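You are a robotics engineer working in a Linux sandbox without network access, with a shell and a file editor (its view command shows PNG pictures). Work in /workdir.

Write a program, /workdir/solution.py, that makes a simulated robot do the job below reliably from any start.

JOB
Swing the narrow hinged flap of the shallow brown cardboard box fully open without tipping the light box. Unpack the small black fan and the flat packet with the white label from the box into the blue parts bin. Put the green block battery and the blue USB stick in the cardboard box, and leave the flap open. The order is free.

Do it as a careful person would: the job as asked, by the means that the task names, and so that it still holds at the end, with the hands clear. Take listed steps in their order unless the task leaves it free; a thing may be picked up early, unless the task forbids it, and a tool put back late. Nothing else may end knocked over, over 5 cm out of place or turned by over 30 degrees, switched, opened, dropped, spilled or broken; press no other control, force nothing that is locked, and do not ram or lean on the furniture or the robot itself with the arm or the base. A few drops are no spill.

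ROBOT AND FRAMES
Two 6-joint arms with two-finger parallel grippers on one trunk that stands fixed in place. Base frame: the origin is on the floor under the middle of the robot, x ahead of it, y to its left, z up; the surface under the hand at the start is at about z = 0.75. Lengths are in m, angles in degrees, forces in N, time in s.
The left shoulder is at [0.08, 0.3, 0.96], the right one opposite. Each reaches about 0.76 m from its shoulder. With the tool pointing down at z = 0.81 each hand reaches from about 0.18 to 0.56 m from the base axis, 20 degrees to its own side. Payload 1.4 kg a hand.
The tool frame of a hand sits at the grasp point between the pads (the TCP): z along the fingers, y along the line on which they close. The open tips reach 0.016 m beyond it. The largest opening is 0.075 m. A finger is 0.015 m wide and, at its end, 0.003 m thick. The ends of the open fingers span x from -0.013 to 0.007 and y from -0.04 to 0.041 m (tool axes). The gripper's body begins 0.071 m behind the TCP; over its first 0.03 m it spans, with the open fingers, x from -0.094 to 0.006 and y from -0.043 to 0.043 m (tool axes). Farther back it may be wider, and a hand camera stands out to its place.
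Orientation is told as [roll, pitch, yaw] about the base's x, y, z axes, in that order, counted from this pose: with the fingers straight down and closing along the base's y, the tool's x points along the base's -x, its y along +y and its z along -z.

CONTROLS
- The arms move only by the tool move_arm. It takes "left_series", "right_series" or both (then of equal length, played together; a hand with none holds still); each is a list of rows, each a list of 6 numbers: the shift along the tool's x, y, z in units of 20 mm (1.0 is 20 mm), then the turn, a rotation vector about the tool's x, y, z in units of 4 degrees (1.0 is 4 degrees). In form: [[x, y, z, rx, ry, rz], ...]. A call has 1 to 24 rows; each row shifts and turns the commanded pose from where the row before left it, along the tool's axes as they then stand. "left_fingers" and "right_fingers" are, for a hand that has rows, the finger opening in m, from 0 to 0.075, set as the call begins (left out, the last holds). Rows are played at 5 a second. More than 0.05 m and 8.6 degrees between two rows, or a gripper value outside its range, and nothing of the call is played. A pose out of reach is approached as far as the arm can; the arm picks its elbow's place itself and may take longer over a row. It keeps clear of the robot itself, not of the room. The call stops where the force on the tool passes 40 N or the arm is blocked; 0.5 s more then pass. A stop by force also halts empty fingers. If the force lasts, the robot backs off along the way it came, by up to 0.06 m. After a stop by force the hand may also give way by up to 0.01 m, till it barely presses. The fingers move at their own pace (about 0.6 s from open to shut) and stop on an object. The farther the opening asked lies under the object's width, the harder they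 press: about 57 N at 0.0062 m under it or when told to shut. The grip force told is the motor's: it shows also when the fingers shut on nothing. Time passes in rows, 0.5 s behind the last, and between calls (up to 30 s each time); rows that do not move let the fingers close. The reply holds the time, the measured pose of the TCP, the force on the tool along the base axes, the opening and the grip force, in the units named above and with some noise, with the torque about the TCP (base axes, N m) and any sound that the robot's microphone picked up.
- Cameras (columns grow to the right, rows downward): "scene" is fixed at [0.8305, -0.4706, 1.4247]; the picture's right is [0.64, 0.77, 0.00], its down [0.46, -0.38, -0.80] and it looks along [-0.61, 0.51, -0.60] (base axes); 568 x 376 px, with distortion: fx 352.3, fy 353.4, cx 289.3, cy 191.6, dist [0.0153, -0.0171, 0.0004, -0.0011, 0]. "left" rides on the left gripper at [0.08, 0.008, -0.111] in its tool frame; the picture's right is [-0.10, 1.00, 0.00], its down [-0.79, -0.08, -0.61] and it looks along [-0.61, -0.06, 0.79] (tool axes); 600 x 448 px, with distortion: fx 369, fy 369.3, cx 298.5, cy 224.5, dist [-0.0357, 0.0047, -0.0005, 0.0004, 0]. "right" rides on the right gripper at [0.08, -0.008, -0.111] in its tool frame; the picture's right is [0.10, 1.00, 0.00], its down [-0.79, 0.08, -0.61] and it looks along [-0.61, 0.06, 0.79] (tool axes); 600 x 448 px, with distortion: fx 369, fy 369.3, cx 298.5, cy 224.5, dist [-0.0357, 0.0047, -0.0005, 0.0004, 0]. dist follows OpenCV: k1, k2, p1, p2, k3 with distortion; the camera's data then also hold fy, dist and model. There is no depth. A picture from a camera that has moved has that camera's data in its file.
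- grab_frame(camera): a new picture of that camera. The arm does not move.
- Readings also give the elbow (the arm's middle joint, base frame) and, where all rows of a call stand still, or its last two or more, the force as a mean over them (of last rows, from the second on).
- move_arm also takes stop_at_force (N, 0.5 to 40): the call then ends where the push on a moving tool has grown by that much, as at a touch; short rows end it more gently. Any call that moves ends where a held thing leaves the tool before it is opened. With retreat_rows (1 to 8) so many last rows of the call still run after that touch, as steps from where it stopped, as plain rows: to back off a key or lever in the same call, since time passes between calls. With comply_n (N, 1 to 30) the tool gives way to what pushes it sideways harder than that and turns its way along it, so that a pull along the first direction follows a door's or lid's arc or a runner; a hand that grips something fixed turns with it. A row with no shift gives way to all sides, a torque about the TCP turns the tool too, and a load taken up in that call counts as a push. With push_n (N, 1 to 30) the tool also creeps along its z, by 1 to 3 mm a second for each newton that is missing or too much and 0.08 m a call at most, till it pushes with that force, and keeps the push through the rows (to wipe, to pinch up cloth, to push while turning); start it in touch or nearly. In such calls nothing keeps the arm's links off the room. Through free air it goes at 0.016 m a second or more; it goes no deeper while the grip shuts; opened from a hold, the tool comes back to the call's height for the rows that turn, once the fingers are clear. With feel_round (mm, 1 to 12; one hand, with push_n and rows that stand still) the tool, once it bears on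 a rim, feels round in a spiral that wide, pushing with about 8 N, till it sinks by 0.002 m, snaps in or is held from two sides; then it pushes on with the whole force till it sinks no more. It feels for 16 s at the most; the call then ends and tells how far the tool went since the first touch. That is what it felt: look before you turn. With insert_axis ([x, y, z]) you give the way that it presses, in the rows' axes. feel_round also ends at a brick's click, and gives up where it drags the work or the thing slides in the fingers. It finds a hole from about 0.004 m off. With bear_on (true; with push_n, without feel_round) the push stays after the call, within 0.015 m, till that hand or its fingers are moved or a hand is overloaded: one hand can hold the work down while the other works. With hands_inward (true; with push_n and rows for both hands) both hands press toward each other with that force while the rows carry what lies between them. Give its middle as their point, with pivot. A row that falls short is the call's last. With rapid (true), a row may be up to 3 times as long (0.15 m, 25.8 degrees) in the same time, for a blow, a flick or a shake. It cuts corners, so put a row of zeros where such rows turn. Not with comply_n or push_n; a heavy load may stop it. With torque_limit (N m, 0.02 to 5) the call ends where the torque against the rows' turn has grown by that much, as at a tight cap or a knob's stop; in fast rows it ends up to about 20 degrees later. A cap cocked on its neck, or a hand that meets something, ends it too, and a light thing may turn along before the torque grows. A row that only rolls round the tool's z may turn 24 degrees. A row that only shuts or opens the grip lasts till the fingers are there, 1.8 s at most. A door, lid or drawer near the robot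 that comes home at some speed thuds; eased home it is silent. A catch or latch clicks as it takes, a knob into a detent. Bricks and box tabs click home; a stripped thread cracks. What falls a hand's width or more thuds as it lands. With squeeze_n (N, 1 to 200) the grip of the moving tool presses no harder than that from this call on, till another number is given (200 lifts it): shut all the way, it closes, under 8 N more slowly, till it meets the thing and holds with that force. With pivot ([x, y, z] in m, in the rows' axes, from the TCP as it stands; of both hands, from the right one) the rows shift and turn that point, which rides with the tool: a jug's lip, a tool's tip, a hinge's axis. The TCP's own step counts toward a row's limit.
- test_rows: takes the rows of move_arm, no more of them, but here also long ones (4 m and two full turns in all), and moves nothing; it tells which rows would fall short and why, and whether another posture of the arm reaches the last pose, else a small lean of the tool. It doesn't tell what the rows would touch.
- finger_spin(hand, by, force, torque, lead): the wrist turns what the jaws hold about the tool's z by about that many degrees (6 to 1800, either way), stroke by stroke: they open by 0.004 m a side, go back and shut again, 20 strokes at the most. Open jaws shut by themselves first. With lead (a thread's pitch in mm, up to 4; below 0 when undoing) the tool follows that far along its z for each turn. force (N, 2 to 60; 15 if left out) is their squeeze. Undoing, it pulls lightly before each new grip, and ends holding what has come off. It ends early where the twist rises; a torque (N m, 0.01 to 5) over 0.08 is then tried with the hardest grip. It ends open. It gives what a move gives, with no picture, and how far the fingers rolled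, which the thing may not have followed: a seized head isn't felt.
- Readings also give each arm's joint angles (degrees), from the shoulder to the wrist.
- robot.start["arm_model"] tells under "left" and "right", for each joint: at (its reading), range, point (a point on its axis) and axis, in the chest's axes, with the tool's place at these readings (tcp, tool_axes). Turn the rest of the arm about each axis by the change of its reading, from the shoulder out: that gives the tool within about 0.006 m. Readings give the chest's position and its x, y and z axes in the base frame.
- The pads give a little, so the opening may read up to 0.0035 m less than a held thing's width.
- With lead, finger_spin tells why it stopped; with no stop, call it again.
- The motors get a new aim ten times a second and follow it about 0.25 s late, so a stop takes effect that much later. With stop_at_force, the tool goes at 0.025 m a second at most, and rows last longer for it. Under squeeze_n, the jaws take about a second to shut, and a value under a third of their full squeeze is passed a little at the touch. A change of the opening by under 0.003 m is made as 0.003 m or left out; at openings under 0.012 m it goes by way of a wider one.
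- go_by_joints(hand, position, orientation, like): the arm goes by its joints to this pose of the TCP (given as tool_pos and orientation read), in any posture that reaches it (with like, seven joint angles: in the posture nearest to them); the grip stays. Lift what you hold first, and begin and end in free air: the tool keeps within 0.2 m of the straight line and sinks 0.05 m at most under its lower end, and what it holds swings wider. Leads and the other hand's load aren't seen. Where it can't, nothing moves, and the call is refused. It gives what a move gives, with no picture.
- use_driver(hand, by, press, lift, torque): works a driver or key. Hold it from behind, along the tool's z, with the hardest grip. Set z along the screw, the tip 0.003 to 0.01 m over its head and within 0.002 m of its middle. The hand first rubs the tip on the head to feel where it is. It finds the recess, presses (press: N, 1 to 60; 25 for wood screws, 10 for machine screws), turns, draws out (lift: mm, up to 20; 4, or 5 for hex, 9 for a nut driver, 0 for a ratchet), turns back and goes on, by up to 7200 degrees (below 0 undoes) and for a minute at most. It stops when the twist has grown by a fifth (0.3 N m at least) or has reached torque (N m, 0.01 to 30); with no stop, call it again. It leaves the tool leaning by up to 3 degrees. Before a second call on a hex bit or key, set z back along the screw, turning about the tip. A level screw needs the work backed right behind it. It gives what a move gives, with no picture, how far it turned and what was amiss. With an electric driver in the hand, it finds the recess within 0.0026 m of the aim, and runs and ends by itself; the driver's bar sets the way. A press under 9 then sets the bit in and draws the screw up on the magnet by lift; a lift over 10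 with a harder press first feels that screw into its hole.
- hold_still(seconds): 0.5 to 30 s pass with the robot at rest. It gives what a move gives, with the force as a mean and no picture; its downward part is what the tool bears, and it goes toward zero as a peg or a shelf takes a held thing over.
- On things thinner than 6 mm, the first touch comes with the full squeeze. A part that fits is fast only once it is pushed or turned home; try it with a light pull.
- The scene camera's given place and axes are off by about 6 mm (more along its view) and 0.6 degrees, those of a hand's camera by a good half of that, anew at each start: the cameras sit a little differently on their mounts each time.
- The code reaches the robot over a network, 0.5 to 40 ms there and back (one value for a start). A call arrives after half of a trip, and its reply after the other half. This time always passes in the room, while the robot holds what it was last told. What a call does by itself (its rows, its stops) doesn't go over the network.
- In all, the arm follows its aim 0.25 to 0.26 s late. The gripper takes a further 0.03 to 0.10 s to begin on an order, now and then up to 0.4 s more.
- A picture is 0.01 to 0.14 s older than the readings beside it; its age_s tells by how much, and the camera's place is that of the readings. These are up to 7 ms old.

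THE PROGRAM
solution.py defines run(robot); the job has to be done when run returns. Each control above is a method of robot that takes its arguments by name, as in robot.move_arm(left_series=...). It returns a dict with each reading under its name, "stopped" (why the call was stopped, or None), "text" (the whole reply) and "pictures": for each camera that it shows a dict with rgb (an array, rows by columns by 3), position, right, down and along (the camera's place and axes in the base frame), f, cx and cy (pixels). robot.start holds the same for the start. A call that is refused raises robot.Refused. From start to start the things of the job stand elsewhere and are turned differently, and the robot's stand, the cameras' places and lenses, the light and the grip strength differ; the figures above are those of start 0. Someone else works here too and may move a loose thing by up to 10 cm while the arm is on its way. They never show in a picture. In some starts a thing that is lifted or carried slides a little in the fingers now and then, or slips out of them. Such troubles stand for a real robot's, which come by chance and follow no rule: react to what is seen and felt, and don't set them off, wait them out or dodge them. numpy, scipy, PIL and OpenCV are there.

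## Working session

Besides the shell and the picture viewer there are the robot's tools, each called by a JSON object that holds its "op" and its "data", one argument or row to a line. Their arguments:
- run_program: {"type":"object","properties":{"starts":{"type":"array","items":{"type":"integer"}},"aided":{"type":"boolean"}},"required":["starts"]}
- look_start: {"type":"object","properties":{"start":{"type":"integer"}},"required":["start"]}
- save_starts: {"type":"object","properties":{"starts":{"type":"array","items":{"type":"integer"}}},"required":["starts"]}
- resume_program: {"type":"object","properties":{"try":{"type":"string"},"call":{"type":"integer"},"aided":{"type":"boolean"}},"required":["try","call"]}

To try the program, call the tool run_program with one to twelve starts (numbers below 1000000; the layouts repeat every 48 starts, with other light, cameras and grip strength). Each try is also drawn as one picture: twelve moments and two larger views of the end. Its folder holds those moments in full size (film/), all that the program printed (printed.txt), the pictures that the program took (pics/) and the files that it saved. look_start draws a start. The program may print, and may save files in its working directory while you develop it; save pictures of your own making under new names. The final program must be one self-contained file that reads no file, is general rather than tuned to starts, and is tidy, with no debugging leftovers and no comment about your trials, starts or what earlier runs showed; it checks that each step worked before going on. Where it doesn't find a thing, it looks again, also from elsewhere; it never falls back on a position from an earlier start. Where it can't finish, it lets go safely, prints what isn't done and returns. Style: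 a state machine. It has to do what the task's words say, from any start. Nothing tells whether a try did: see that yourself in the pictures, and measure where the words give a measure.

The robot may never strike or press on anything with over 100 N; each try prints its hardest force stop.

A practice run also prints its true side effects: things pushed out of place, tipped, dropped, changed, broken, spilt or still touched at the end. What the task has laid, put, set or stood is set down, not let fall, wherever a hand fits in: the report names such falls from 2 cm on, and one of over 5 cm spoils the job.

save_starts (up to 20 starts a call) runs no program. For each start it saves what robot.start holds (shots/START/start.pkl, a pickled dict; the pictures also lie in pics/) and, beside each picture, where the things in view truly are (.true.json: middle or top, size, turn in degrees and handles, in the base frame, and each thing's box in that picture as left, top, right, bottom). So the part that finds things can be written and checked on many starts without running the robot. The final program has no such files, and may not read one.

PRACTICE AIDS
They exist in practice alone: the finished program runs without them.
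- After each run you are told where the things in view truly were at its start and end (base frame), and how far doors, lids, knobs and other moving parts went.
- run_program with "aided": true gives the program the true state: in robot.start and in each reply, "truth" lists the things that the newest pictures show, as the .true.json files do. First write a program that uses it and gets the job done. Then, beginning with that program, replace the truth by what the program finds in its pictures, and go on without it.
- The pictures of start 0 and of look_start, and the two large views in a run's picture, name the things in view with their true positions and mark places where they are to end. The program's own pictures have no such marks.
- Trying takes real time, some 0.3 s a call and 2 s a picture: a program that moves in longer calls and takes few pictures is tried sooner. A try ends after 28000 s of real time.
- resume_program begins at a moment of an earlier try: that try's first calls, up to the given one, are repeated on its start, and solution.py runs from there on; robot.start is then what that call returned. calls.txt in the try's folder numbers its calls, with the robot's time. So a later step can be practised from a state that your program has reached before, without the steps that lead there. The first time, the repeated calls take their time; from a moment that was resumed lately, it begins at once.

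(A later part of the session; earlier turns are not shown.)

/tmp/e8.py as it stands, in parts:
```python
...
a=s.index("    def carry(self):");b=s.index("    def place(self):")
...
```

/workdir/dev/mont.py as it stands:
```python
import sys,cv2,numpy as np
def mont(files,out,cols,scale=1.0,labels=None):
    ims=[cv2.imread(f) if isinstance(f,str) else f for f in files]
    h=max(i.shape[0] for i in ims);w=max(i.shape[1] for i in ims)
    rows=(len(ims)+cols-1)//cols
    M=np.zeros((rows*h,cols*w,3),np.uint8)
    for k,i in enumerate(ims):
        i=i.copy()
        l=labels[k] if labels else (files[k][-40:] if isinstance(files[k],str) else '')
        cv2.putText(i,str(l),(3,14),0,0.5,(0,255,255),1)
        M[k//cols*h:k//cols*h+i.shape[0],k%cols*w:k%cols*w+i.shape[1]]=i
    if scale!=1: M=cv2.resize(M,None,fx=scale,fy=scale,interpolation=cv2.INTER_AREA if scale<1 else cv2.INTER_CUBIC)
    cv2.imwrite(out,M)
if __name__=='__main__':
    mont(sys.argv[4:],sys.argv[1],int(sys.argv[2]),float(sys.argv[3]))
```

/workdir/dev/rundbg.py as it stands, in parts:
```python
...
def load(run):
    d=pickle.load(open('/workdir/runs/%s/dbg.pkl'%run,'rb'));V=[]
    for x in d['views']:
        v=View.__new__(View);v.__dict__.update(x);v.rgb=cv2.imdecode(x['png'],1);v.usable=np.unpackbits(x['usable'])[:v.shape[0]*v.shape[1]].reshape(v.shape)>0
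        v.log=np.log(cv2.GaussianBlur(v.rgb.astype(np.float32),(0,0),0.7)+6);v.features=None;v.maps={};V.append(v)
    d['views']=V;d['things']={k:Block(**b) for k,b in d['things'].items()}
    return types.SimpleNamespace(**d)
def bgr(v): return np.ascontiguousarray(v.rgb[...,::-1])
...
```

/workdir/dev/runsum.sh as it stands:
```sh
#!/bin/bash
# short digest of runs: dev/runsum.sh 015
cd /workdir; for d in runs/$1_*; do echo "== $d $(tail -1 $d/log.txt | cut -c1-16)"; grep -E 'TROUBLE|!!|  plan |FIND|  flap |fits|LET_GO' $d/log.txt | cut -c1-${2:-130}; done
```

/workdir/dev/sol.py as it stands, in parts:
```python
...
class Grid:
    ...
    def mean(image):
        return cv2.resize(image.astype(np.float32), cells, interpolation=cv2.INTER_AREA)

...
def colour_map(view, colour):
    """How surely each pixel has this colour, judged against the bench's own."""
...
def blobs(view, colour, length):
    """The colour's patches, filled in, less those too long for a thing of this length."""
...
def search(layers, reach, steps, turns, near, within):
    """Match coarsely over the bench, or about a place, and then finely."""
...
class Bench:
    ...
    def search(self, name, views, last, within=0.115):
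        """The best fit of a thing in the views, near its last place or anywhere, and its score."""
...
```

{"op": "run_program", "data": {
  "starts": [22,24,26,27,28,30,31,32],
  "aided": true
}}

```text
start 22: the program ran to its end; ended at 603 s after 224 calls; force stops 0; side effects: none; picture: runs/020_start22/film.png
truly, at the start (base frame, m): mailer flap middle [0.53, -0.233, 0.784], turned to 190.0 degrees (shut 190.0, open 0.0); spare case fan middle [0.506, -0.217, 0.766], turned -88.0 degrees; blue parts bin middle [0.436, 0.192, 0.812], turned -9.0 degrees; screw packet middle [0.515, -0.155, 0.76], turned 0.0 degrees; block battery middle [0.459, -0.005, 0.774], turned -91.0 degrees; open mailer box top [0.515, -0.175, 0.754], turned -90.0 degrees; usb stick middle [0.393, 0.019, 0.754], turned 175.0 degrees; open desktop computer middle [0.457, -0.448, 0.919], turned -161.0 degrees; usb plug middle [0.544, -0.333, 0.754], turned -155.0 degrees; open mailer box middle [0.515, -0.175, 0.765], turned -88.0 degrees; cross screwdriver middle [0.585, 0.245, 0.765], turned -86.0 degrees; usb lead middle [0.63, -0.188, 0.768]; hard drive middle [0.642, 0.405, 0.76], turned -89.0 degrees; keyboard and mouse receiver middle [0.631, -0.411, 1.039], turned -161.0 degrees; grey network lead middle [0.668, -0.246, 0.755]; grey network lead middle [0.691, -0.258, 0.756]
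truly, at the end (base frame, m): mailer flap middle [0.532, -0.273, 0.77], turned to 0.2 degrees (shut 190.0, open 0.0); spare case fan middle [0.428, 0.134, 0.766], turned -9.0 degrees; blue parts bin middle [0.436, 0.192, 0.812], turned -9.0 degrees; screw packet middle [0.444, 0.237, 0.76], turned -100.0 degrees; block battery middle [0.563, -0.174, 0.778], turned 31.0 degrees; open mailer box top [0.515, -0.175, 0.754], turned -90.0 degrees; usb stick middle [0.47, -0.17, 0.758], turned 92.0 degrees; open desktop computer middle [0.457, -0.448, 0.919], turned -161.0 degrees; open mailer box middle [0.515, -0.175, 0.765], turned -88.0 degrees; usb plug middle [0.514, -0.361, 0.757], turned -179.0 degrees; keyboard and mouse receiver middle [0.631, -0.411, 1.039], turned -161.0 degrees; usb lead middle [0.625, -0.236, 0.762]; cross screwdriver middle [0.585, 0.245, 0.765], turned -86.0 degrees; grey network lead middle [0.668, -0.246, 0.755]; hard drive middle [0.642, 0.405, 0.76], turned -89.0 degrees; grey network lead middle [0.691, -0.258, 0.756]
truly, parts that move: mailer flap turns from 190 (shut) to 0 (open) degrees: 190 at the start, -0 to 190 on the way, 0.2 at the end; dock erase button slides from 0 (shut) to 2 (open) mm: -0 at the start, -0 to -0 on the way, -0 at the end; dock test button slides from 0 (shut) to 2 (open) mm: -0 at the start, -0 to -0 on the way, -0 at the end; dock clone button slides from 0 (shut) to 2 (open) mm: -0 at the start, -0 to -0 on the way, -0 at the end
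done

start 24: the program ran to its end; ended at 540 s after 210 calls; force stops 0; side effects: none; picture: runs/020_start24/film.png
truly, at the start (base frame, m): mailer flap middle [0.48, -0.233, 0.784], turned to 190.0 degrees (shut 190.0, open 0.0); spare case fan middle [0.456, -0.217, 0.766], turned -88.0 degrees; blue parts bin middle [0.356, 0.288, 0.812], turned 104.0 degrees; screw packet middle [0.465, -0.155, 0.76], turned 0.0 degrees; block battery middle [0.367, -0.014, 0.774], turned -19.0 degrees; open mailer box top [0.465, -0.175, 0.754], turned -90.0 degrees; usb stick middle [0.44, 0.031, 0.754], turned -44.0 degrees; open desktop computer middle [0.407, -0.448, 0.919], turned -161.0 degrees; usb plug middle [0.494, -0.333, 0.754], turned -155.0 degrees; cross screwdriver middle [0.535, 0.245, 0.765], turned -86.0 degrees; open mailer box middle [0.465, -0.175, 0.765], turned -88.0 degrees; usb lead middle [0.58, -0.188, 0.768]; hard drive middle [0.592, 0.405, 0.76], turned -89.0 degrees; grey network lead middle [0.618, -0.246, 0.755]; keyboard and mouse receiver middle [0.581, -0.411, 1.039], turned -161.0 degrees; grey network lead middle [0.641, -0.258, 0.756]
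truly, at the end (base frame, m): mailer flap middle [0.485, -0.274, 0.771], turned to 1.9 degrees (shut 190.0, open 0.0); spare case fan middle [0.292, 0.273, 0.766], turned -76.0 degrees; blue parts bin middle [0.356, 0.288, 0.812], turned 104.0 degrees; screw packet middle [0.355, 0.288, 0.76], turned -166.0 degrees; block battery middle [0.469, -0.178, 0.778], turned 31.0 degrees; open mailer box top [0.469, -0.176, 0.754], turned -91.0 degrees; usb stick middle [0.408, -0.172, 0.758], turned 91.0 degrees; open desktop computer middle [0.407, -0.448, 0.919], turned -161.0 degrees; open mailer box middle [0.469, -0.176, 0.765], turned -89.0 degrees; usb plug middle [0.463, -0.361, 0.757], turned -179.0 degrees; keyboard and mouse receiver middle [0.581, -0.411, 1.039], turned -161.0 degrees; usb lead middle [0.577, -0.238, 0.762]; cross screwdriver middle [0.535, 0.245, 0.765], turned -86.0 degrees; ctrl key middle [0.319, -0.571, 0.767], slid to -0.0 (shut 0.0, open 0.003); grey network lead middle [0.618, -0.246, 0.755]; hard drive middle [0.592, 0.405, 0.76], turned -89.0 degrees
truly, parts that move: mailer flap turns from 190 (shut) to 0 (open) degrees: 190 at the start, -0 to 190 on the way, 1.9 at the end; grave key slides from 0 (shut) to 3 (open) mm: -0 at the start, -0 to -0 on the way, -0 at the end; ctrl key slides from 0 (shut) to 3 (open) mm: -0 at the start, -0 to -0 on the way, -0 at the end; dock erase button slides from 0 (shut) to 2 (open) mm: -0 at the start, -0 to -0 on the way, -0 at the end; dock clone button slides from 0 (shut) to 2 (open) mm: -0 at the start, -0 to -0 on the way, -0 at the end; dock test button slides from 0 (shut) to 2 (open) mm: -0 at the start, -0 to -0 on the way, -0 at the end; caps key slides from 0 (shut) to 3 (open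) mm: -0 at the start, -0 to -0 on the way, -0 at the end; shift key slides from 0 (shut) to 3 (open) mm: -0 at the start, -0 to -0 on the way, -0 at the end
flap: the fingers met something under the flap
done

start 26: the program ran to its end; ended at 504 s after 200 calls; force stops 0; side effects: none; picture: runs/020_start26/film.png
truly, at the start (base frame, m): mailer flap middle [0.48, -0.183, 0.784], turned to 190.0 degrees (shut 190.0, open 0.0); spare case fan middle [0.456, -0.167, 0.766], turned -88.0 degrees; blue parts bin middle [0.361, 0.231, 0.812], turned 159.0 degrees; screw packet middle [0.465, -0.105, 0.76], turned 0.0 degrees; block battery middle [0.374, 0.035, 0.774], turned -89.0 degrees; open mailer box top [0.465, -0.125, 0.754], turned -90.0 degrees; usb stick middle [0.338, 0.019, 0.754], turned -81.0 degrees; open desktop computer middle [0.407, -0.398, 0.919], turned -161.0 degrees; cross screwdriver middle [0.535, 0.295, 0.765], turned -86.0 degrees; usb plug middle [0.494, -0.283, 0.754], turned -155.0 degrees; ctrl key middle [0.319, -0.521, 0.767], slid to -0.0 (shut 0.0, open 0.003); caps key middle [0.356, -0.53, 0.769], slid to -0.0 (shut 0.0, open 0.003); shift key middle [0.337, -0.533, 0.768], slid to -0.0 (shut 0.0, open 0.003); tab key middle [0.375, -0.529, 0.77], slid to -0.0 (shut 0.0, open 0.003); grave key middle [0.394, -0.527, 0.771], slid to -0.0 (shut 0.0, open 0.003); open mailer box middle [0.465, -0.125, 0.765], turned -88.0 degrees
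truly, at the end (base frame, m): mailer flap middle [0.48, -0.22, 0.77], turned to 0.6 degrees (shut 190.0, open 0.0); spare case fan middle [0.341, 0.272, 0.766], turned -113.0 degrees; blue parts bin middle [0.36, 0.233, 0.812], turned 158.0 degrees; screw packet middle [0.336, 0.173, 0.76], turned 68.0 degrees; block battery middle [0.495, -0.118, 0.778], turned -180.0 degrees; open mailer box top [0.465, -0.121, 0.754], turned -91.0 degrees; usb stick middle [0.413, -0.128, 0.758], turned -151.0 degrees; open desktop computer middle [0.407, -0.398, 0.919], turned -161.0 degrees; disc tray middle [0.254, -0.411, 0.844], slid to 0.0 (shut 0.0, open 0.09); usb plug middle [0.464, -0.311, 0.757], turned -178.0 degrees; open mailer box middle [0.465, -0.121, 0.765], turned -89.0 degrees; keyboard and mouse receiver middle [0.581, -0.361, 1.039], turned -161.0 degrees; ctrl key middle [0.319, -0.521, 0.767], slid to -0.0 (shut 0.0, open 0.003); usb lead middle [0.575, -0.186, 0.762]; caps key middle [0.356, -0.53, 0.769], slid to -0.0 (shut 0.0, open 0.003); shift key middle [0.337, -0.533, 0.768], slid to -0.0 (shut 0.0, open 0.003)
truly, parts that move: mailer flap turns from 190 (shut) to 0 (open) degrees: 190 at the start, -0 to 190 on the way, 0.6 at the end; ctrl key slides from 0 (shut) to 3 (open) mm: -0 at the start, -0 to -0 on the way, -0 at the end; caps key slides from 0 (shut) to 3 (open) mm: -0 at the start, -0 to -0 on the way, -0 at the end; shift key slides from 0 (shut) to 3 (open) mm: -0 at the start, -0 to -0 on the way, -0 at the end; tab key slides from 0 (shut) to 3 (open) mm: -0 at the start, -0 to -0 on the way, -0 at the end; grave key slides from 0 (shut) to 3 (open) mm: -0 at the start, -0 to -0 on the way, -0 at the end; fn key slides from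 0 (shut) to 3 (open) mm: -0 at the start, -0 to -0 on the way, -0 at the end; dock clone button slides from 0 (shut) to 2 (open) mm: -0 at the start, -0 to -0 on the way, -0 at the end
done

start 27: the program ran to its end; ended at 561 s after 209 calls; force stops 0; side effects: none; picture: runs/020_start27/film.png
truly, at the start (base frame, m): mailer flap middle [0.53, -0.183, 0.784], turned to 190.0 degrees (shut 190.0, open 0.0); spare case fan middle [0.506, -0.167, 0.766], turned -88.0 degrees; blue parts bin middle [0.4, 0.159, 0.812], turned -91.0 degrees; screw packet middle [0.515, -0.105, 0.76], turned 0.0 degrees; block battery middle [0.311, 0.016, 0.774], turned 76.0 degrees; open mailer box top [0.515, -0.125, 0.754], turned -90.0 degrees; usb stick middle [0.507, 0.014, 0.754], turned -141.0 degrees; disc tray middle [0.304, -0.411, 0.844], slid to 0.0 (shut 0.0, open 0.09); hard drive middle [0.32, -0.408, 1.009], turned -161.0 degrees; open desktop computer middle [0.457, -0.398, 0.919], turned -161.0 degrees; memory module middle [0.418, -0.432, 1.001], turned -161.0 degrees; cross screwdriver middle [0.585, 0.295, 0.765], turned -86.0 degrees; usb plug middle [0.544, -0.283, 0.754], turned -155.0 degrees; open mailer box middle [0.515, -0.125, 0.765], turned -88.0 degrees; hard drive middle [0.642, 0.455, 0.76], turned -89.0 degrees; memory module middle [0.59, 0.081, 0.752], turned 2.0 degrees
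truly, at the end (base frame, m): mailer flap middle [0.534, -0.225, 0.77], turned to 1.4 degrees (shut 190.0, open 0.0); spare case fan middle [0.34, 0.159, 0.766], turned -92.0 degrees; blue parts bin middle [0.4, 0.159, 0.812], turned -91.0 degrees; screw packet middle [0.423, 0.191, 0.76], turned 89.0 degrees; block battery middle [0.475, -0.131, 0.778], turned 2.0 degrees; open mailer box top [0.518, -0.127, 0.754], turned -91.0 degrees; usb stick middle [0.559, -0.149, 0.758], turned -120.0 degrees; hard drive middle [0.32, -0.408, 1.009], turned -161.0 degrees; disc tray middle [0.304, -0.411, 0.844], slid to 0.0 (shut 0.0, open 0.09); memory module middle [0.418, -0.432, 1.001], turned -161.0 degrees; open desktop computer middle [0.457, -0.398, 0.919], turned -161.0 degrees; usb plug middle [0.512, -0.311, 0.757], turned 180.0 degrees; open mailer box middle [0.518, -0.127, 0.765], turned -89.0 degrees; keyboard and mouse receiver middle [0.631, -0.361, 1.039], turned -161.0 degrees; cross screwdriver middle [0.585, 0.295, 0.765], turned -86.0 degrees; usb lead middle [0.626, -0.189, 0.762]
truly, parts that move: mailer flap turns from 190 (shut) to 0 (open) degrees: 190 at the start, -0 to 190 on the way, 1.4 at the end; disc tray slides from 0 (shut) to 90 (open) mm: 0 at the start, 0 to 0 on the way, 0 at the end; dock erase button slides from 0 (shut) to 2 (open) mm: -0 at the start, -0 to -0 on the way, -0 at the end
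done

start 28: the program ran to its end; ended at 528 s after 202 calls; force stops 0; side effects: none; picture: runs/020_start28/film.png
truly, at the start (base frame, m): mailer flap middle [0.53, -0.183, 0.784], turned to 190.0 degrees (shut 190.0, open 0.0); spare case fan middle [0.506, -0.167, 0.766], turned -88.0 degrees; blue parts bin middle [0.398, 0.3, 0.812], turned 7.0 degrees; screw packet middle [0.515, -0.105, 0.76], turned 0.0 degrees; block battery middle [0.333, 0.088, 0.774], turned 95.0 degrees; open mailer box top [0.515, -0.125, 0.754], turned -90.0 degrees; usb stick middle [0.427, 0.015, 0.754], turned 38.0 degrees; disc tray middle [0.304, -0.411, 0.844], slid to 0.0 (shut 0.0, open 0.09); hard drive middle [0.32, -0.408, 1.009], turned -161.0 degrees; open desktop computer middle [0.457, -0.398, 0.919], turned -161.0 degrees; cross screwdriver middle [0.585, 0.295, 0.765], turned -86.0 degrees; usb plug middle [0.544, -0.283, 0.754], turned -155.0 degrees; open mailer box middle [0.515, -0.125, 0.765], turned -88.0 degrees; hard drive middle [0.642, 0.455, 0.76], turned -89.0 degrees; memory module middle [0.59, 0.081, 0.752], turned 2.0 degrees; dock test button middle [0.709, 0.32, 0.777], slid to -0.0 (shut 0.0, open 0.002)
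truly, at the end (base frame, m): mailer flap middle [0.533, -0.225, 0.77], turned to 0.9 degrees (shut 190.0, open 0.0); spare case fan middle [0.404, 0.237, 0.766], turned -171.0 degrees; blue parts bin middle [0.397, 0.3, 0.812], turned 7.0 degrees; screw packet middle [0.388, 0.365, 0.76], turned -83.0 degrees; block battery middle [0.542, -0.131, 0.778], turned 2.0 degrees; open mailer box top [0.517, -0.127, 0.754], turned -90.0 degrees; usb stick middle [0.469, -0.128, 0.758], turned 92.0 degrees; hard drive middle [0.32, -0.408, 1.009], turned -161.0 degrees; disc tray middle [0.304, -0.411, 0.844], slid to 0.0 (shut 0.0, open 0.09); open desktop computer middle [0.457, -0.398, 0.919], turned -161.0 degrees; usb plug middle [0.511, -0.311, 0.757], turned 180.0 degrees; open mailer box middle [0.517, -0.127, 0.765], turned -88.0 degrees; keyboard and mouse receiver middle [0.631, -0.361, 1.039], turned -161.0 degrees; cross screwdriver middle [0.585, 0.295, 0.765], turned -86.0 degrees; usb lead middle [0.625, -0.189, 0.762]; hard drive middle [0.642, 0.455, 0.76], turned -89.0 degrees
truly, parts that move: mailer flap turns from 190 (shut) to 0 (open) degrees: 190 at the start, -0 to 190 on the way, 0.9 at the end; disc tray slides from 0 (shut) to 90 (open) mm: 0 at the start, 0 to 0 on the way, 0 at the end; dock test button slides from 0 (shut) to 2 (open) mm: -0 at the start, -0 to -0 on the way, -0 at the end; dock erase button slides from 0 (shut) to 2 (open) mm: -0 at the start, -0 to -0 on the way, -0 at the end; dock clone button slides from 0 (shut) to 2 (open) mm: -0 at the start, -0 to -0 on the way, -0 at the end
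done

start 30: the program ran to its end; ended at 565 s after 220 calls; force stops 0; side effects: none; picture: runs/020_start30/film.png
truly, at the start (base frame, m): mailer flap middle [0.63, -0.233, 0.784], turned to 190.0 degrees (shut 190.0, open 0.0); spare case fan middle [0.606, -0.217, 0.766], turned -88.0 degrees; blue parts bin middle [0.497, 0.282, 0.812], turned -140.0 degrees; screw packet middle [0.615, -0.155, 0.76], turned 0.0 degrees; block battery middle [0.532, 0.032, 0.774], turned -143.0 degrees; open mailer box top [0.615, -0.175, 0.754], turned -90.0 degrees; usb stick middle [0.547, 0.097, 0.754], turned 50.0 degrees; hard drive middle [0.42, -0.458, 1.009], turned -161.0 degrees; open desktop computer middle [0.557, -0.448, 0.919], turned -161.0 degrees; memory module middle [0.518, -0.482, 1.001], turned -161.0 degrees; open mailer box middle [0.615, -0.175, 0.765], turned -88.0 degrees; usb plug middle [0.644, -0.333, 0.754], turned -155.0 degrees; cross screwdriver middle [0.685, 0.245, 0.765], turned -86.0 degrees; usb lead middle [0.73, -0.188, 0.768]; hard drive middle [0.742, 0.405, 0.76], turned -89.0 degrees; grey network lead middle [0.768, -0.246, 0.755]
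truly, at the end (base frame, m): mailer flap middle [0.639, -0.274, 0.771], turned to 2.1 degrees (shut 190.0, open 0.0); spare case fan middle [0.456, 0.331, 0.766], turned -140.0 degrees; blue parts bin middle [0.497, 0.282, 0.812], turned -140.0 degrees; screw packet middle [0.493, 0.285, 0.76], turned 40.0 degrees; block battery middle [0.556, -0.167, 0.778], turned 154.0 degrees; open mailer box top [0.619, -0.177, 0.754], turned -88.0 degrees; usb stick middle [0.632, -0.165, 0.758], turned -27.0 degrees; hard drive middle [0.42, -0.458, 1.009], turned -161.0 degrees; memory module middle [0.518, -0.482, 1.001], turned -161.0 degrees; open desktop computer middle [0.557, -0.448, 0.919], turned -161.0 degrees; open mailer box middle [0.619, -0.177, 0.765], turned -86.0 degrees; usb plug middle [0.616, -0.359, 0.758], turned -178.0 degrees
truly, parts that move: mailer flap turns from 190 (shut) to 0 (open) degrees: 190 at the start, -0 to 190 on the way, 2.1 at the end; dock clone button slides from 0 (shut) to 2 (open) mm: -0 at the start, -0 to -0 on the way, -0 at the end; dock test button slides from 0 (shut) to 2 (open) mm: -0 at the start, -0 to -0 on the way, -0 at the end; dock erase button slides from 0 (shut) to 2 (open) mm: -0 at the start, -0 to -0 on the way, -0 at the end
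packet: the fingers missed it
done

start 31: the program ran to its end; ended at 565 s after 215 calls; force stops 0; side effects: none; picture: runs/020_start31/film.png
truly, at the start (base frame, m): mailer flap middle [0.48, -0.283, 0.784], turned to 190.0 degrees (shut 190.0, open 0.0); spare case fan middle [0.456, -0.267, 0.766], turned -88.0 degrees; blue parts bin middle [0.354, 0.255, 0.812], turned -112.0 degrees; screw packet middle [0.465, -0.205, 0.76], turned 0.0 degrees; block battery middle [0.346, 0.057, 0.774], turned 166.0 degrees; open mailer box top [0.465, -0.225, 0.754], turned -90.0 degrees; usb stick middle [0.372, -0.03, 0.754], turned 24.0 degrees; open mailer box middle [0.465, -0.225, 0.765], turned -88.0 degrees; usb plug middle [0.494, -0.383, 0.754], turned -155.0 degrees; cross screwdriver middle [0.535, 0.195, 0.765], turned -86.0 degrees; open desktop computer middle [0.407, -0.498, 0.919], turned -161.0 degrees; usb lead middle [0.58, -0.238, 0.768]; hard drive middle [0.592, 0.355, 0.76], turned -89.0 degrees; grey network lead middle [0.618, -0.296, 0.755]; grey network lead middle [0.641, -0.308, 0.756]; dock clone button middle [0.659, 0.265, 0.777], slid to -0.0 (shut 0.0, open 0.002)
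truly, at the end (base frame, m): mailer flap middle [0.481, -0.323, 0.77], turned to 0.2 degrees (shut 190.0, open 0.0); spare case fan middle [0.294, 0.275, 0.766], turned -112.0 degrees; blue parts bin middle [0.352, 0.252, 0.812], turned -112.0 degrees; screw packet middle [0.354, 0.254, 0.76], turned -111.0 degrees; block battery middle [0.459, -0.228, 0.778], turned 1.0 degrees; open mailer box top [0.465, -0.225, 0.754], turned -90.0 degrees; usb stick middle [0.523, -0.219, 0.758], turned 91.0 degrees; open mailer box middle [0.465, -0.225, 0.765], turned -88.0 degrees; open desktop computer middle [0.407, -0.498, 0.919], turned -161.0 degrees; usb plug middle [0.463, -0.41, 0.758], turned 179.0 degrees; usb lead middle [0.575, -0.287, 0.762]; keyboard and mouse receiver middle [0.581, -0.461, 1.039], turned -161.0 degrees; hard drive middle [0.592, 0.355, 0.76], turned -89.0 degrees; hard drive middle [0.593, 0.484, 0.76], turned -91.0 degrees; grey network lead middle [0.618, -0.296, 0.755]; cross screwdriver middle [0.535, 0.195, 0.765], turned -86.0 degrees
truly, parts that move: mailer flap turns from 190 (shut) to 0 (open) degrees: 190 at the start, -0 to 190 on the way, 0.2 at the end; dock clone button slides from 0 (shut) to 2 (open) mm: -0 at the start, -0 to -0 on the way, -0 at the end; dock erase button slides from 0 (shut) to 2 (open) mm: -0 at the start, -0 to -0 on the way, -0 at the end; dock test button slides from 0 (shut) to 2 (open) mm: -0 at the start, -0 to -0 on the way, -0 at the end
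done

start 32: the program ran to its end; ended at 671 s after 251 calls; force stops 0; side effects: none; picture: runs/020_start32/film.png
truly, at the start (base frame, m): mailer flap middle [0.53, -0.233, 0.784], turned to 190.0 degrees (shut 190.0, open 0.0); spare case fan middle [0.506, -0.217, 0.766], turned -88.0 degrees; blue parts bin middle [0.428, 0.178, 0.812], turned 176.0 degrees; screw packet middle [0.515, -0.155, 0.76], turned 0.0 degrees; block battery middle [0.312, 0.072, 0.774], turned -95.0 degrees; open mailer box top [0.515, -0.175, 0.754], turned -90.0 degrees; usb stick middle [0.467, 0.003, 0.754], turned -59.0 degrees; open desktop computer middle [0.457, -0.448, 0.919], turned -161.0 degrees; usb plug middle [0.544, -0.333, 0.754], turned -155.0 degrees; open mailer box middle [0.515, -0.175, 0.765], turned -88.0 degrees; cross screwdriver middle [0.585, 0.245, 0.765], turned -86.0 degrees; usb lead middle [0.63, -0.188, 0.768]; hard drive middle [0.642, 0.405, 0.76], turned -89.0 degrees; ctrl key middle [0.369, -0.571, 0.767], slid to -0.0 (shut 0.0, open 0.003); keyboard and mouse receiver middle [0.631, -0.411, 1.039], turned -161.0 degrees; grave key middle [0.444, -0.577, 0.771], slid to -0.0 (shut 0.0, open 0.003)
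truly, at the end (base frame, m): mailer flap middle [0.533, -0.274, 0.77], turned to 0.4 degrees (shut 190.0, open 0.0); spare case fan middle [0.431, 0.234, 0.766], turned -94.0 degrees; blue parts bin middle [0.428, 0.178, 0.812], turned 176.0 degrees; screw packet middle [0.425, 0.123, 0.76], turned -4.0 degrees; block battery middle [0.501, -0.177, 0.778], turned 60.0 degrees; open mailer box top [0.516, -0.176, 0.754], turned -90.0 degrees; usb stick middle [0.561, -0.184, 0.758], turned -89.0 degrees; open desktop computer middle [0.457, -0.448, 0.919], turned -161.0 degrees; open mailer box middle [0.516, -0.176, 0.765], turned -88.0 degrees; keyboard and mouse receiver middle [0.631, -0.411, 1.039], turned -161.0 degrees; ctrl key middle [0.369, -0.571, 0.767], slid to -0.0 (shut 0.0, open 0.003); usb lead middle [0.626, -0.237, 0.762]; shift key middle [0.387, -0.583, 0.768], slid to -0.0 (shut 0.0, open 0.003); caps key middle [0.406, -0.58, 0.769], slid to -0.0 (shut 0.0, open 0.003); tab key middle [0.425, -0.579, 0.77], slid to -0.0 (shut 0.0, open 0.003); fn key middle [0.367, -0.595, 0.767], slid to -0.0 (shut 0.0, open 0.003)
truly, parts that move: mailer flap turns from 190 (shut) to 0 (open) degrees: 190 at the start, -0 to 190 on the way, 0.4 at the end; ctrl key slides from 0 (shut) to 3 (open) mm: -0 at the start, -0 to -0 on the way, -0 at the end; grave key slides from 0 (shut) to 3 (open) mm: -0 at the start, -0 to -0 on the way, -0 at the end; caps key slides from 0 (shut) to 3 (open) mm: -0 at the start, -0 to -0 on the way, -0 at the end; tab key slides from 0 (shut) to 3 (open) mm: -0 at the start, -0 to -0 on the way, -0 at the end; shift key slides from 0 (shut) to 3 (open) mm: -0 at the start, -0 to -0 on the way, -0 at the end; dock erase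 button slides from 0 (shut) to 2 (open) mm: -0 at the start, -0 to -0 on the way, -0 at the end; dock test button slides from 0 (shut) to 2 (open) mm: -0 at the start, -0 to -0 on the way, -0 at the end
done
```

```bash
cd /workdir; grep -h -B7 "TROUBLE" runs/020_start24/log.txt | cut -c1-150;  grep -h -B12 -A22 "TROUBLE" runs/020_start30/log.txt | grep -v "view\|see b\|stay\|see stick\|see fan" | cut -c1-150; dev/runsum.sh 020_start32 150 2>/dev/null| head -20; grep -h "plan \|FIND\|release" runs/020_start32/log.txt | cut -c1-120
```

```text
 131/303 #46     view 19 right
 131/303 #47     view 20 scene
 131/304 #47   see box [19, 20] 0.28 [491 -179 765] yaw 1 [210 155 30] err [26 -4 0] moved [27 2]
 131/305 #47   stay box [19, 20] 0.23 [469 -179 765] yaw 0 [210 155 30] err [4 -4 0] moved [5 2]
 135/309 #48     play r 10 [513 -190 802] miss [1.3 0.6 5.3] w0.0 F [4 4 -0] 
 137/312 #49     play r 9 [509 -197 773] miss [-2.7 -2.5 -5.1] w0.0 F [-5 -2 1] 
 139/315 #50     play r 8 [509 -215 770] miss [-3.3 -1.3 -8.8] w0.0 F [6 3 -2] 
 139/315 #50 TROUBLE the fingers met something under the flap
 281/566 #110   see packet [37] 0.95 [610 -166 760] yaw 0 [55 45 12] err [-8 -9 0] moved [7 -0]
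 288/572 #111     play r 10 [605 -164 813] miss [-1.2 0.9 -3.8] w75.0 F [-14 -2 0] {'right_fingers': 0.075}
 288/574 #112   see packet [38] 0.93 [610 -162 760] yaw 0 [55 45 12] err [-8 -5 0] moved [-0 3]
 288/575 #112 PICK packet
 292/578 #113     play r 9 [608 -162 791] miss [-0.1 -1.1 2.3] w75.0 F [2 1 1] 
 294/581 #114     play r 9 [608 -162 779] miss [0.2 -0.9 2.8] w75.0 F [-1 -1 2] 
 296/583 #115     play r 6 [608 -160 778] miss [0.4 1.0 1.5] w75.0 F [-8 -2 1] 
 300/589 #116     play r 2 [611 -157 781] miss [3.2 4.6 4.9] w0.0 F [13 2 3] {'right_fingers': 0.0, 'squeeze_n': 30}
 302/592 #117     play r 2 [611 -158 782] miss [3.7 3.6 5.3] w75.0 F [2 -0 0] {'right_fingers': 0.075}
 302/592 #117 TROUBLE the fingers missed it
 302/592 #117 RECOVER packet
 308/597 #119     play r 15 [613 -158 930] miss [1.6 -0.6 0.2] w75.0 F [-8 -2 -2] 
 308/597 #119 APPROACH packet
 308/597 #119 PLAN packet
 308/604 #119   plan right -> None cost 5.6 lean 8 roll 101 open 75 cpu 3.5
 312/608 #120     play r 2 [613 -159 930] miss [1.7 -0.7 0.2] w75.0 F [-8 -2 -1] {'right_fingers': 0.075}
 314/610 #121     play r 6 [596 -162 881] miss [0.4 -0.7 -4.3] w75.0 F [14 2 0] 
 314/621 #123   see packet [40] 0.94 [639 -162 760] yaw 178 [55 45 12] err [-9 -7 0] moved [29 0]
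 314/623 #123 PLAN packet
 314/626 #123   plan right -> None cost 10.6 lean 30 roll 16 open 58 cpu 3.2
 324/632 #124     play r 2 [596 -162 881] miss [-0.4 0.3 -0.6] w57.0 F [4 0 -1] {'right_fingers': 0.058}
 328/637 #125     play r 17 [589 -166 872] miss [-0.6 0.1 -0.4] w57.0 F [5 0 -1] 
== runs/020_start32_* 
 154/348 #60   plan right -> None cost 1.0 lean 0 roll -75 open 75 cpu 2.5
 190/422 #74   release cost 2.3 [360 -40 762]
 206/445 #81   plan left -> bin cost 2.3 lean 4 roll -15 open 75 cpu 2.5
 252/536 #95   release cost 2.5 [429 241 766]
 270/563 #104   plan right -> None cost 2.4 lean 0 roll 102 open 75 cpu 3.4
 314/636 #119   release cost 2.1 [360 -40 756]
 330/656 #126   plan left -> bin cost 4.0 lean 4 roll -15 open 75 cpu 3.6
 379/760 #140   release cost 4.1 [421 121 760]
 397/787 #148   plan right -> box cost 5.8 lean 11 roll -62 open 52 cpu 4.3
 416/823 #153   plan right -> box cost 1.7 lean 0 roll -114 open 52 cpu 1.1
 434/843 #158 FIND battery battery
 444/861 #162   plan right -> box cost 2.8 lean 10 roll -116 open 52 cpu 3.5
 494/960 #178   release cost 0.0 [497 -177 776]
 513/986 #187   plan right -> box cost 4.7 lean 10 roll 88 open 44 cpu 1.0
 531/1013 #194 FIND stick stick
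 542/1027 #198   plan right -> box cost 4.7 lean 10 roll 98 open 44 cpu 1.4
 567/1062 #207 FIND stick stick
 574/1073 #210   plan right -> box cost 4.6 lean 10 roll 99 open 44 cpu 1.2
 594/1099 #218 FIND stick stick
 601/1108 #221   plan right -> box cost 4.5 lean 10 roll 98 open 44 cpu 1.2
 632/1163 #236   release cost 0.4 [558 -177 758]
```

```bash
cd /workdir; grep -h "plan " runs/020_start30/log.txt | cut -c1-120; awk '/#148 /{p=1} /#226 /{p=0} p' runs/020_start32/log.txt | grep  "see stick\|stay stick\|see battery\|stay battery\|plan\|FIND\|PICK" | cut -c1-150
```

```text
 160/349 #60   plan right -> None cost 1.3 lean 4 roll -81 open 75 cpu 2.2
 211/443 #81   plan left -> bin cost 1.0 lean 0 roll -35 open 75 cpu 1.4
 268/544 #105   plan right -> None cost 4.4 lean 11 roll 97 open 75 cpu 2.7
 308/604 #119   plan right -> None cost 5.6 lean 8 roll 101 open 75 cpu 3.5
 314/626 #123   plan right -> None cost 10.6 lean 30 roll 16 open 58 cpu 3.2
 371/719 #145   plan left -> bin cost 2.4 lean 0 roll 76 open 75 cpu 3.0
 434/829 #168   plan right -> box cost 2.6 lean 20 roll -0 open 44 cpu 1.4
 486/927 #191   plan right -> box cost 9.9 lean 30 roll -10 open 44 cpu 0.9
 397/787 #148   plan right -> box cost 5.8 lean 11 roll -62 open 52 cpu 4.3
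 416/816 #152   see stick [49] 0.66 [461 13 754] yaw 122 [44 18 9] err [-6 10 0] moved [-0 2]
 416/821 #153   see battery [50] 0.78 [309 74 772] yaw 85 [26 18 45] err [-3 2 -2] moved [8 -5]
 416/821 #153   stay battery [50] 0.78 [309 74 772] yaw 85 [26 18 45] err [-3 2 -2] moved [8 -5]
 416/823 #153   plan right -> box cost 1.7 lean 0 roll -114 open 52 cpu 1.1
 427/836 #156   see stick [51] 0.67 [460 13 754] yaw 122 [44 18 9] err [-7 10 0] moved [-1 2]
 427/840 #157   see battery [52] 0.22 [266 115 772] yaw 42 [26 18 45] err [-46 43 -2] moved [-44 41]
 427/841 #157   stay battery [52] 0.16 [306 70 772] yaw 31 [26 18 45] err [-6 -2 -2] moved [-3 -4]
 434/843 #158 FIND battery battery
 444/857 #162   see battery [53] 0.87 [308 72 772] yaw 89 [26 18 45] err [-4 -0 -2] moved [-1 -2]
 444/861 #162   plan right -> box cost 2.8 lean 10 roll -116 open 52 cpu 3.5
 460/890 #167   see stick [54] 0.66 [461 13 754] yaw 122 [44 18 9] err [-6 10 0] moved [-0 2]
 460/895 #168   see battery [55] 0.67 [305 73 772] yaw 89 [26 18 45] err [-7 1 -2] moved [-3 1]
 468/903 #170   see battery [56] 0.52 [308 72 772] yaw 89 [26 18 45] err [-4 -0 -2] moved [3 -1]
 468/905 #170 PICK battery
 494/953 #177   see stick [57] 0.64 [461 13 754] yaw 122 [44 18 9] err [-6 10 0] moved [-0 2]
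 513/985 #187   see battery [59] 0.93 [501 -177 776] yaw 60 [26 18 45] err [0 0 -2] moved [4 0]
 513/986 #187   plan right -> box cost 4.7 lean 10 roll 88 open 44 cpu 1.0
 520/994 #190   see battery [61] 0.61 [499 -177 776] yaw 60 [26 18 45] err [-2 0 -2] moved [-2 -0]
 520/1002 #191   see stick [62] 0.89 [461 11 754] yaw 121 [44 18 9] err [-6 8 0] moved [0 -0]
 527/1008 #193   see stick [63] 0.29 [368 32 754] yaw 115 [44 18 9] err [-5 8 0] moved [-94 21]
 527/1008 #193   stay stick [63] -0.00 [461 11 754] yaw 108 [44 18 9] err [88 -13 0] moved [-0 -0]
 531/1013 #194 FIND stick stick
 542/1025 #198   see stick [64] 0.59 [371 28 754] yaw 119 [44 18 9] err [-2 4 0] moved [-91 17]
 542/1025 #198   stay stick [64] -0.00 [461 11 754] yaw 108 [44 18 9] err [88 -13 0] moved [-0 -0]
 542/1027 #198   plan right -> box cost 4.7 lean 10 roll 98 open 44 cpu 1.4
 557/1044 #203   see battery [65] 0.81 [500 -176 776] yaw 58 [26 18 45] err [-1 1 -2] moved [-2 0]
 557/1052 #204   see stick [66] 0.88 [366 32 754] yaw 121 [44 18 9] err [-7 8 0] moved [-5 4]
 564/1058 #206   see stick [67] 0.29 [366 32 754] yaw 122 [44 18 9] err [-7 8 0] moved [-0 -0]
 567/1062 #207 FIND stick stick
 574/1071 #210   see stick [68] 0.89 [364 30 754] yaw 119 [44 18 9] err [-9 6 0] moved [-3 -2]
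 574/1073 #210   plan right -> box cost 4.6 lean 10 roll 99 open 44 cpu 1.2
 584/1083 #214   see battery [69] 0.82 [500 -176 776] yaw 58 [26 18 45] err [-1 1 -2] moved [-2 0]
 584/1091 #215   see stick [70] 0.88 [366 32 754] yaw 121 [44 18 9] err [-7 8 0] moved [2 2]
 591/1096 #217   see stick [71] 0.30 [366 32 754] yaw 122 [44 18 9] err [-7 8 0] moved [-0 -0]
 594/1099 #218 FIND stick stick
 601/1107 #221   see stick [72] 0.89 [365 29 754] yaw 119 [44 18 9] err [-8 5 0] moved [-1 -3]
 601/1108 #221   plan right -> box cost 4.5 lean 10 roll 98 open 44 cpu 1.2
 611/1118 #225   see battery [73] 0.82 [499 -176 776] yaw 58 [26 18 45] err [-2 1 -2] moved [-2 0]
```

```bash
cd /workdir; export OMP_NUM_THREADS=1; grep "#22[6-9] " runs/020_start32/log.txt | grep "see stick" | cut -c1-150; python - <<'E'
import sys;sys.path.insert(0,'dev')
from rundbg import *
d=load('020_start32');ims=[]
for n,c in ((67,'blue'),(52,'green')):
    v=d.views[n];im=bgr(v);im[~v.usable]//=2;ims.append(im)
    ims.append(cv2.cvtColor(np.uint8(255*colour_map(v,c)),cv2.COLOR_GRAY2BGR));ims.append(cv2.cvtColor(np.uint8(255*blobs(v,c,0.044)),cv2.COLOR_GRAY2BGR))
mont(ims,'v/a.png',3,0.7,[67,'map','blobs',52,'map','blobs'])
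E
```

```text
 611/1125 #226   see stick [74] 0.88 [366 32 754] yaw 119 [44 18 9] err [-7 8 0] moved [0 2]
 617/1131 #228   see stick [75] 0.84 [366 32 754] yaw 121 [44 18 9] err [-7 8 0] moved [-0 -0]
```

View /workdir/v/a.png

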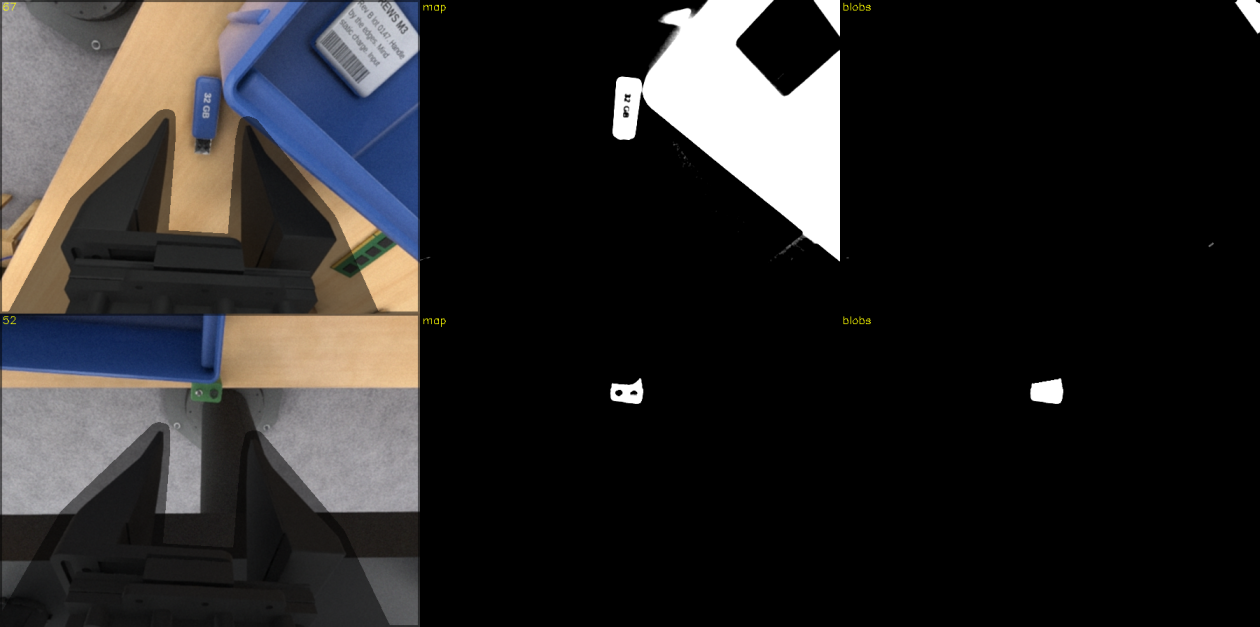

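```bash
cd /workdir; python - <<'E'
import re,glob,numpy as np,collections
P=collections.defaultdict(list)
for f in sorted(glob.glob('runs/01[789]_*/log.txt')+glob.glob('runs/020_*/log.txt')):
    st='';seq=[]
    for l in open(f):
        m=re.search(r'#\d+ ([A-Z_]+) ',l)
        if m and m[1] not in('PLAN','TROUBLE'): st=m[1];k=0
        m=re.search(r'play (\w) (\d+) \[(.*?)\] miss \[(.*?)\](.*)',l)
        if m:
            k+=1;seq.append((st,k,int(m[2]),np.array(m[4].split(),float),'fingers' in m[5],np.array(m[3].split(),float)))
    for a,b,c in zip(seq,seq[1:],seq[2:]):
        if b[0]=='APPROACH' and c[0]=='PICK' and b[2]>2 and a[2]>2: P['hover->low'].append((a[3],b[3]));P['low->12'].append((b[3],c[3]))
        if a[0]=='PICK' and a[1]==1 and b[2]>2: P['12->0 (no anchor)'].append((a[3],b[3]))
        if a[0]=='OPEN_FLAP' and b[0]=='OPEN_FLAP' and 790<a[5][2]<815 and b[5][2]<790: P['flap'].append((a[3],b[3]));P['flap2'].append((a[3],c[3]))
for k,v in P.items():
    v=np.array(v);v=v[np.abs(v).max((1,2))<20];a,b=v[:,0],v[:,1]
    print(k,len(v),'mean',a.mean(0).round(1),b.mean(0).round(1),'sd',a.std(0).round(1),b.std(0).round(1),'slope',np.round([np.polyfit(a[:,i],b[:,i],1)[0] for i in range(3)],2))
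E
```

```text
flap 26 mean [-0.8 -0.7  1.2] [-0.1 -0.3 -0. ] sd [1.4 1.2 1.8] [0.9 1.  1.8] slope [-0.31 -0.27 -0.7 ]
flap2 26 mean [-0.8 -0.7  1.2] [-0.6 -0.8 -2.6] sd [1.4 1.2 1.8] [1.1 0.7 2.6] slope [-0.23  0.04 -1.18]
hover->low 129 mean [0.3 0.2 0.2] [-0.5  0.   0.2] sd [1.9 1.5 2.3] [1.8 1.7 2.4] slope [-0.62 -0.64 -0.34]
low->12 129 mean [-0.5  0.   0.2] [ 0.1 -0.2  0.1] sd [1.8 1.7 2.4] [1.1 1.3 2.1] slope [-0.31 -0.41 -0.51]
12->0 (no anchor) 136 mean [ 0.1 -0.2  0.1] [-0.1 -0.2  0.3] sd [1.1 1.2 2. ] [1.1 1.3 1.8] slope [0.65 0.9  0.54]
```

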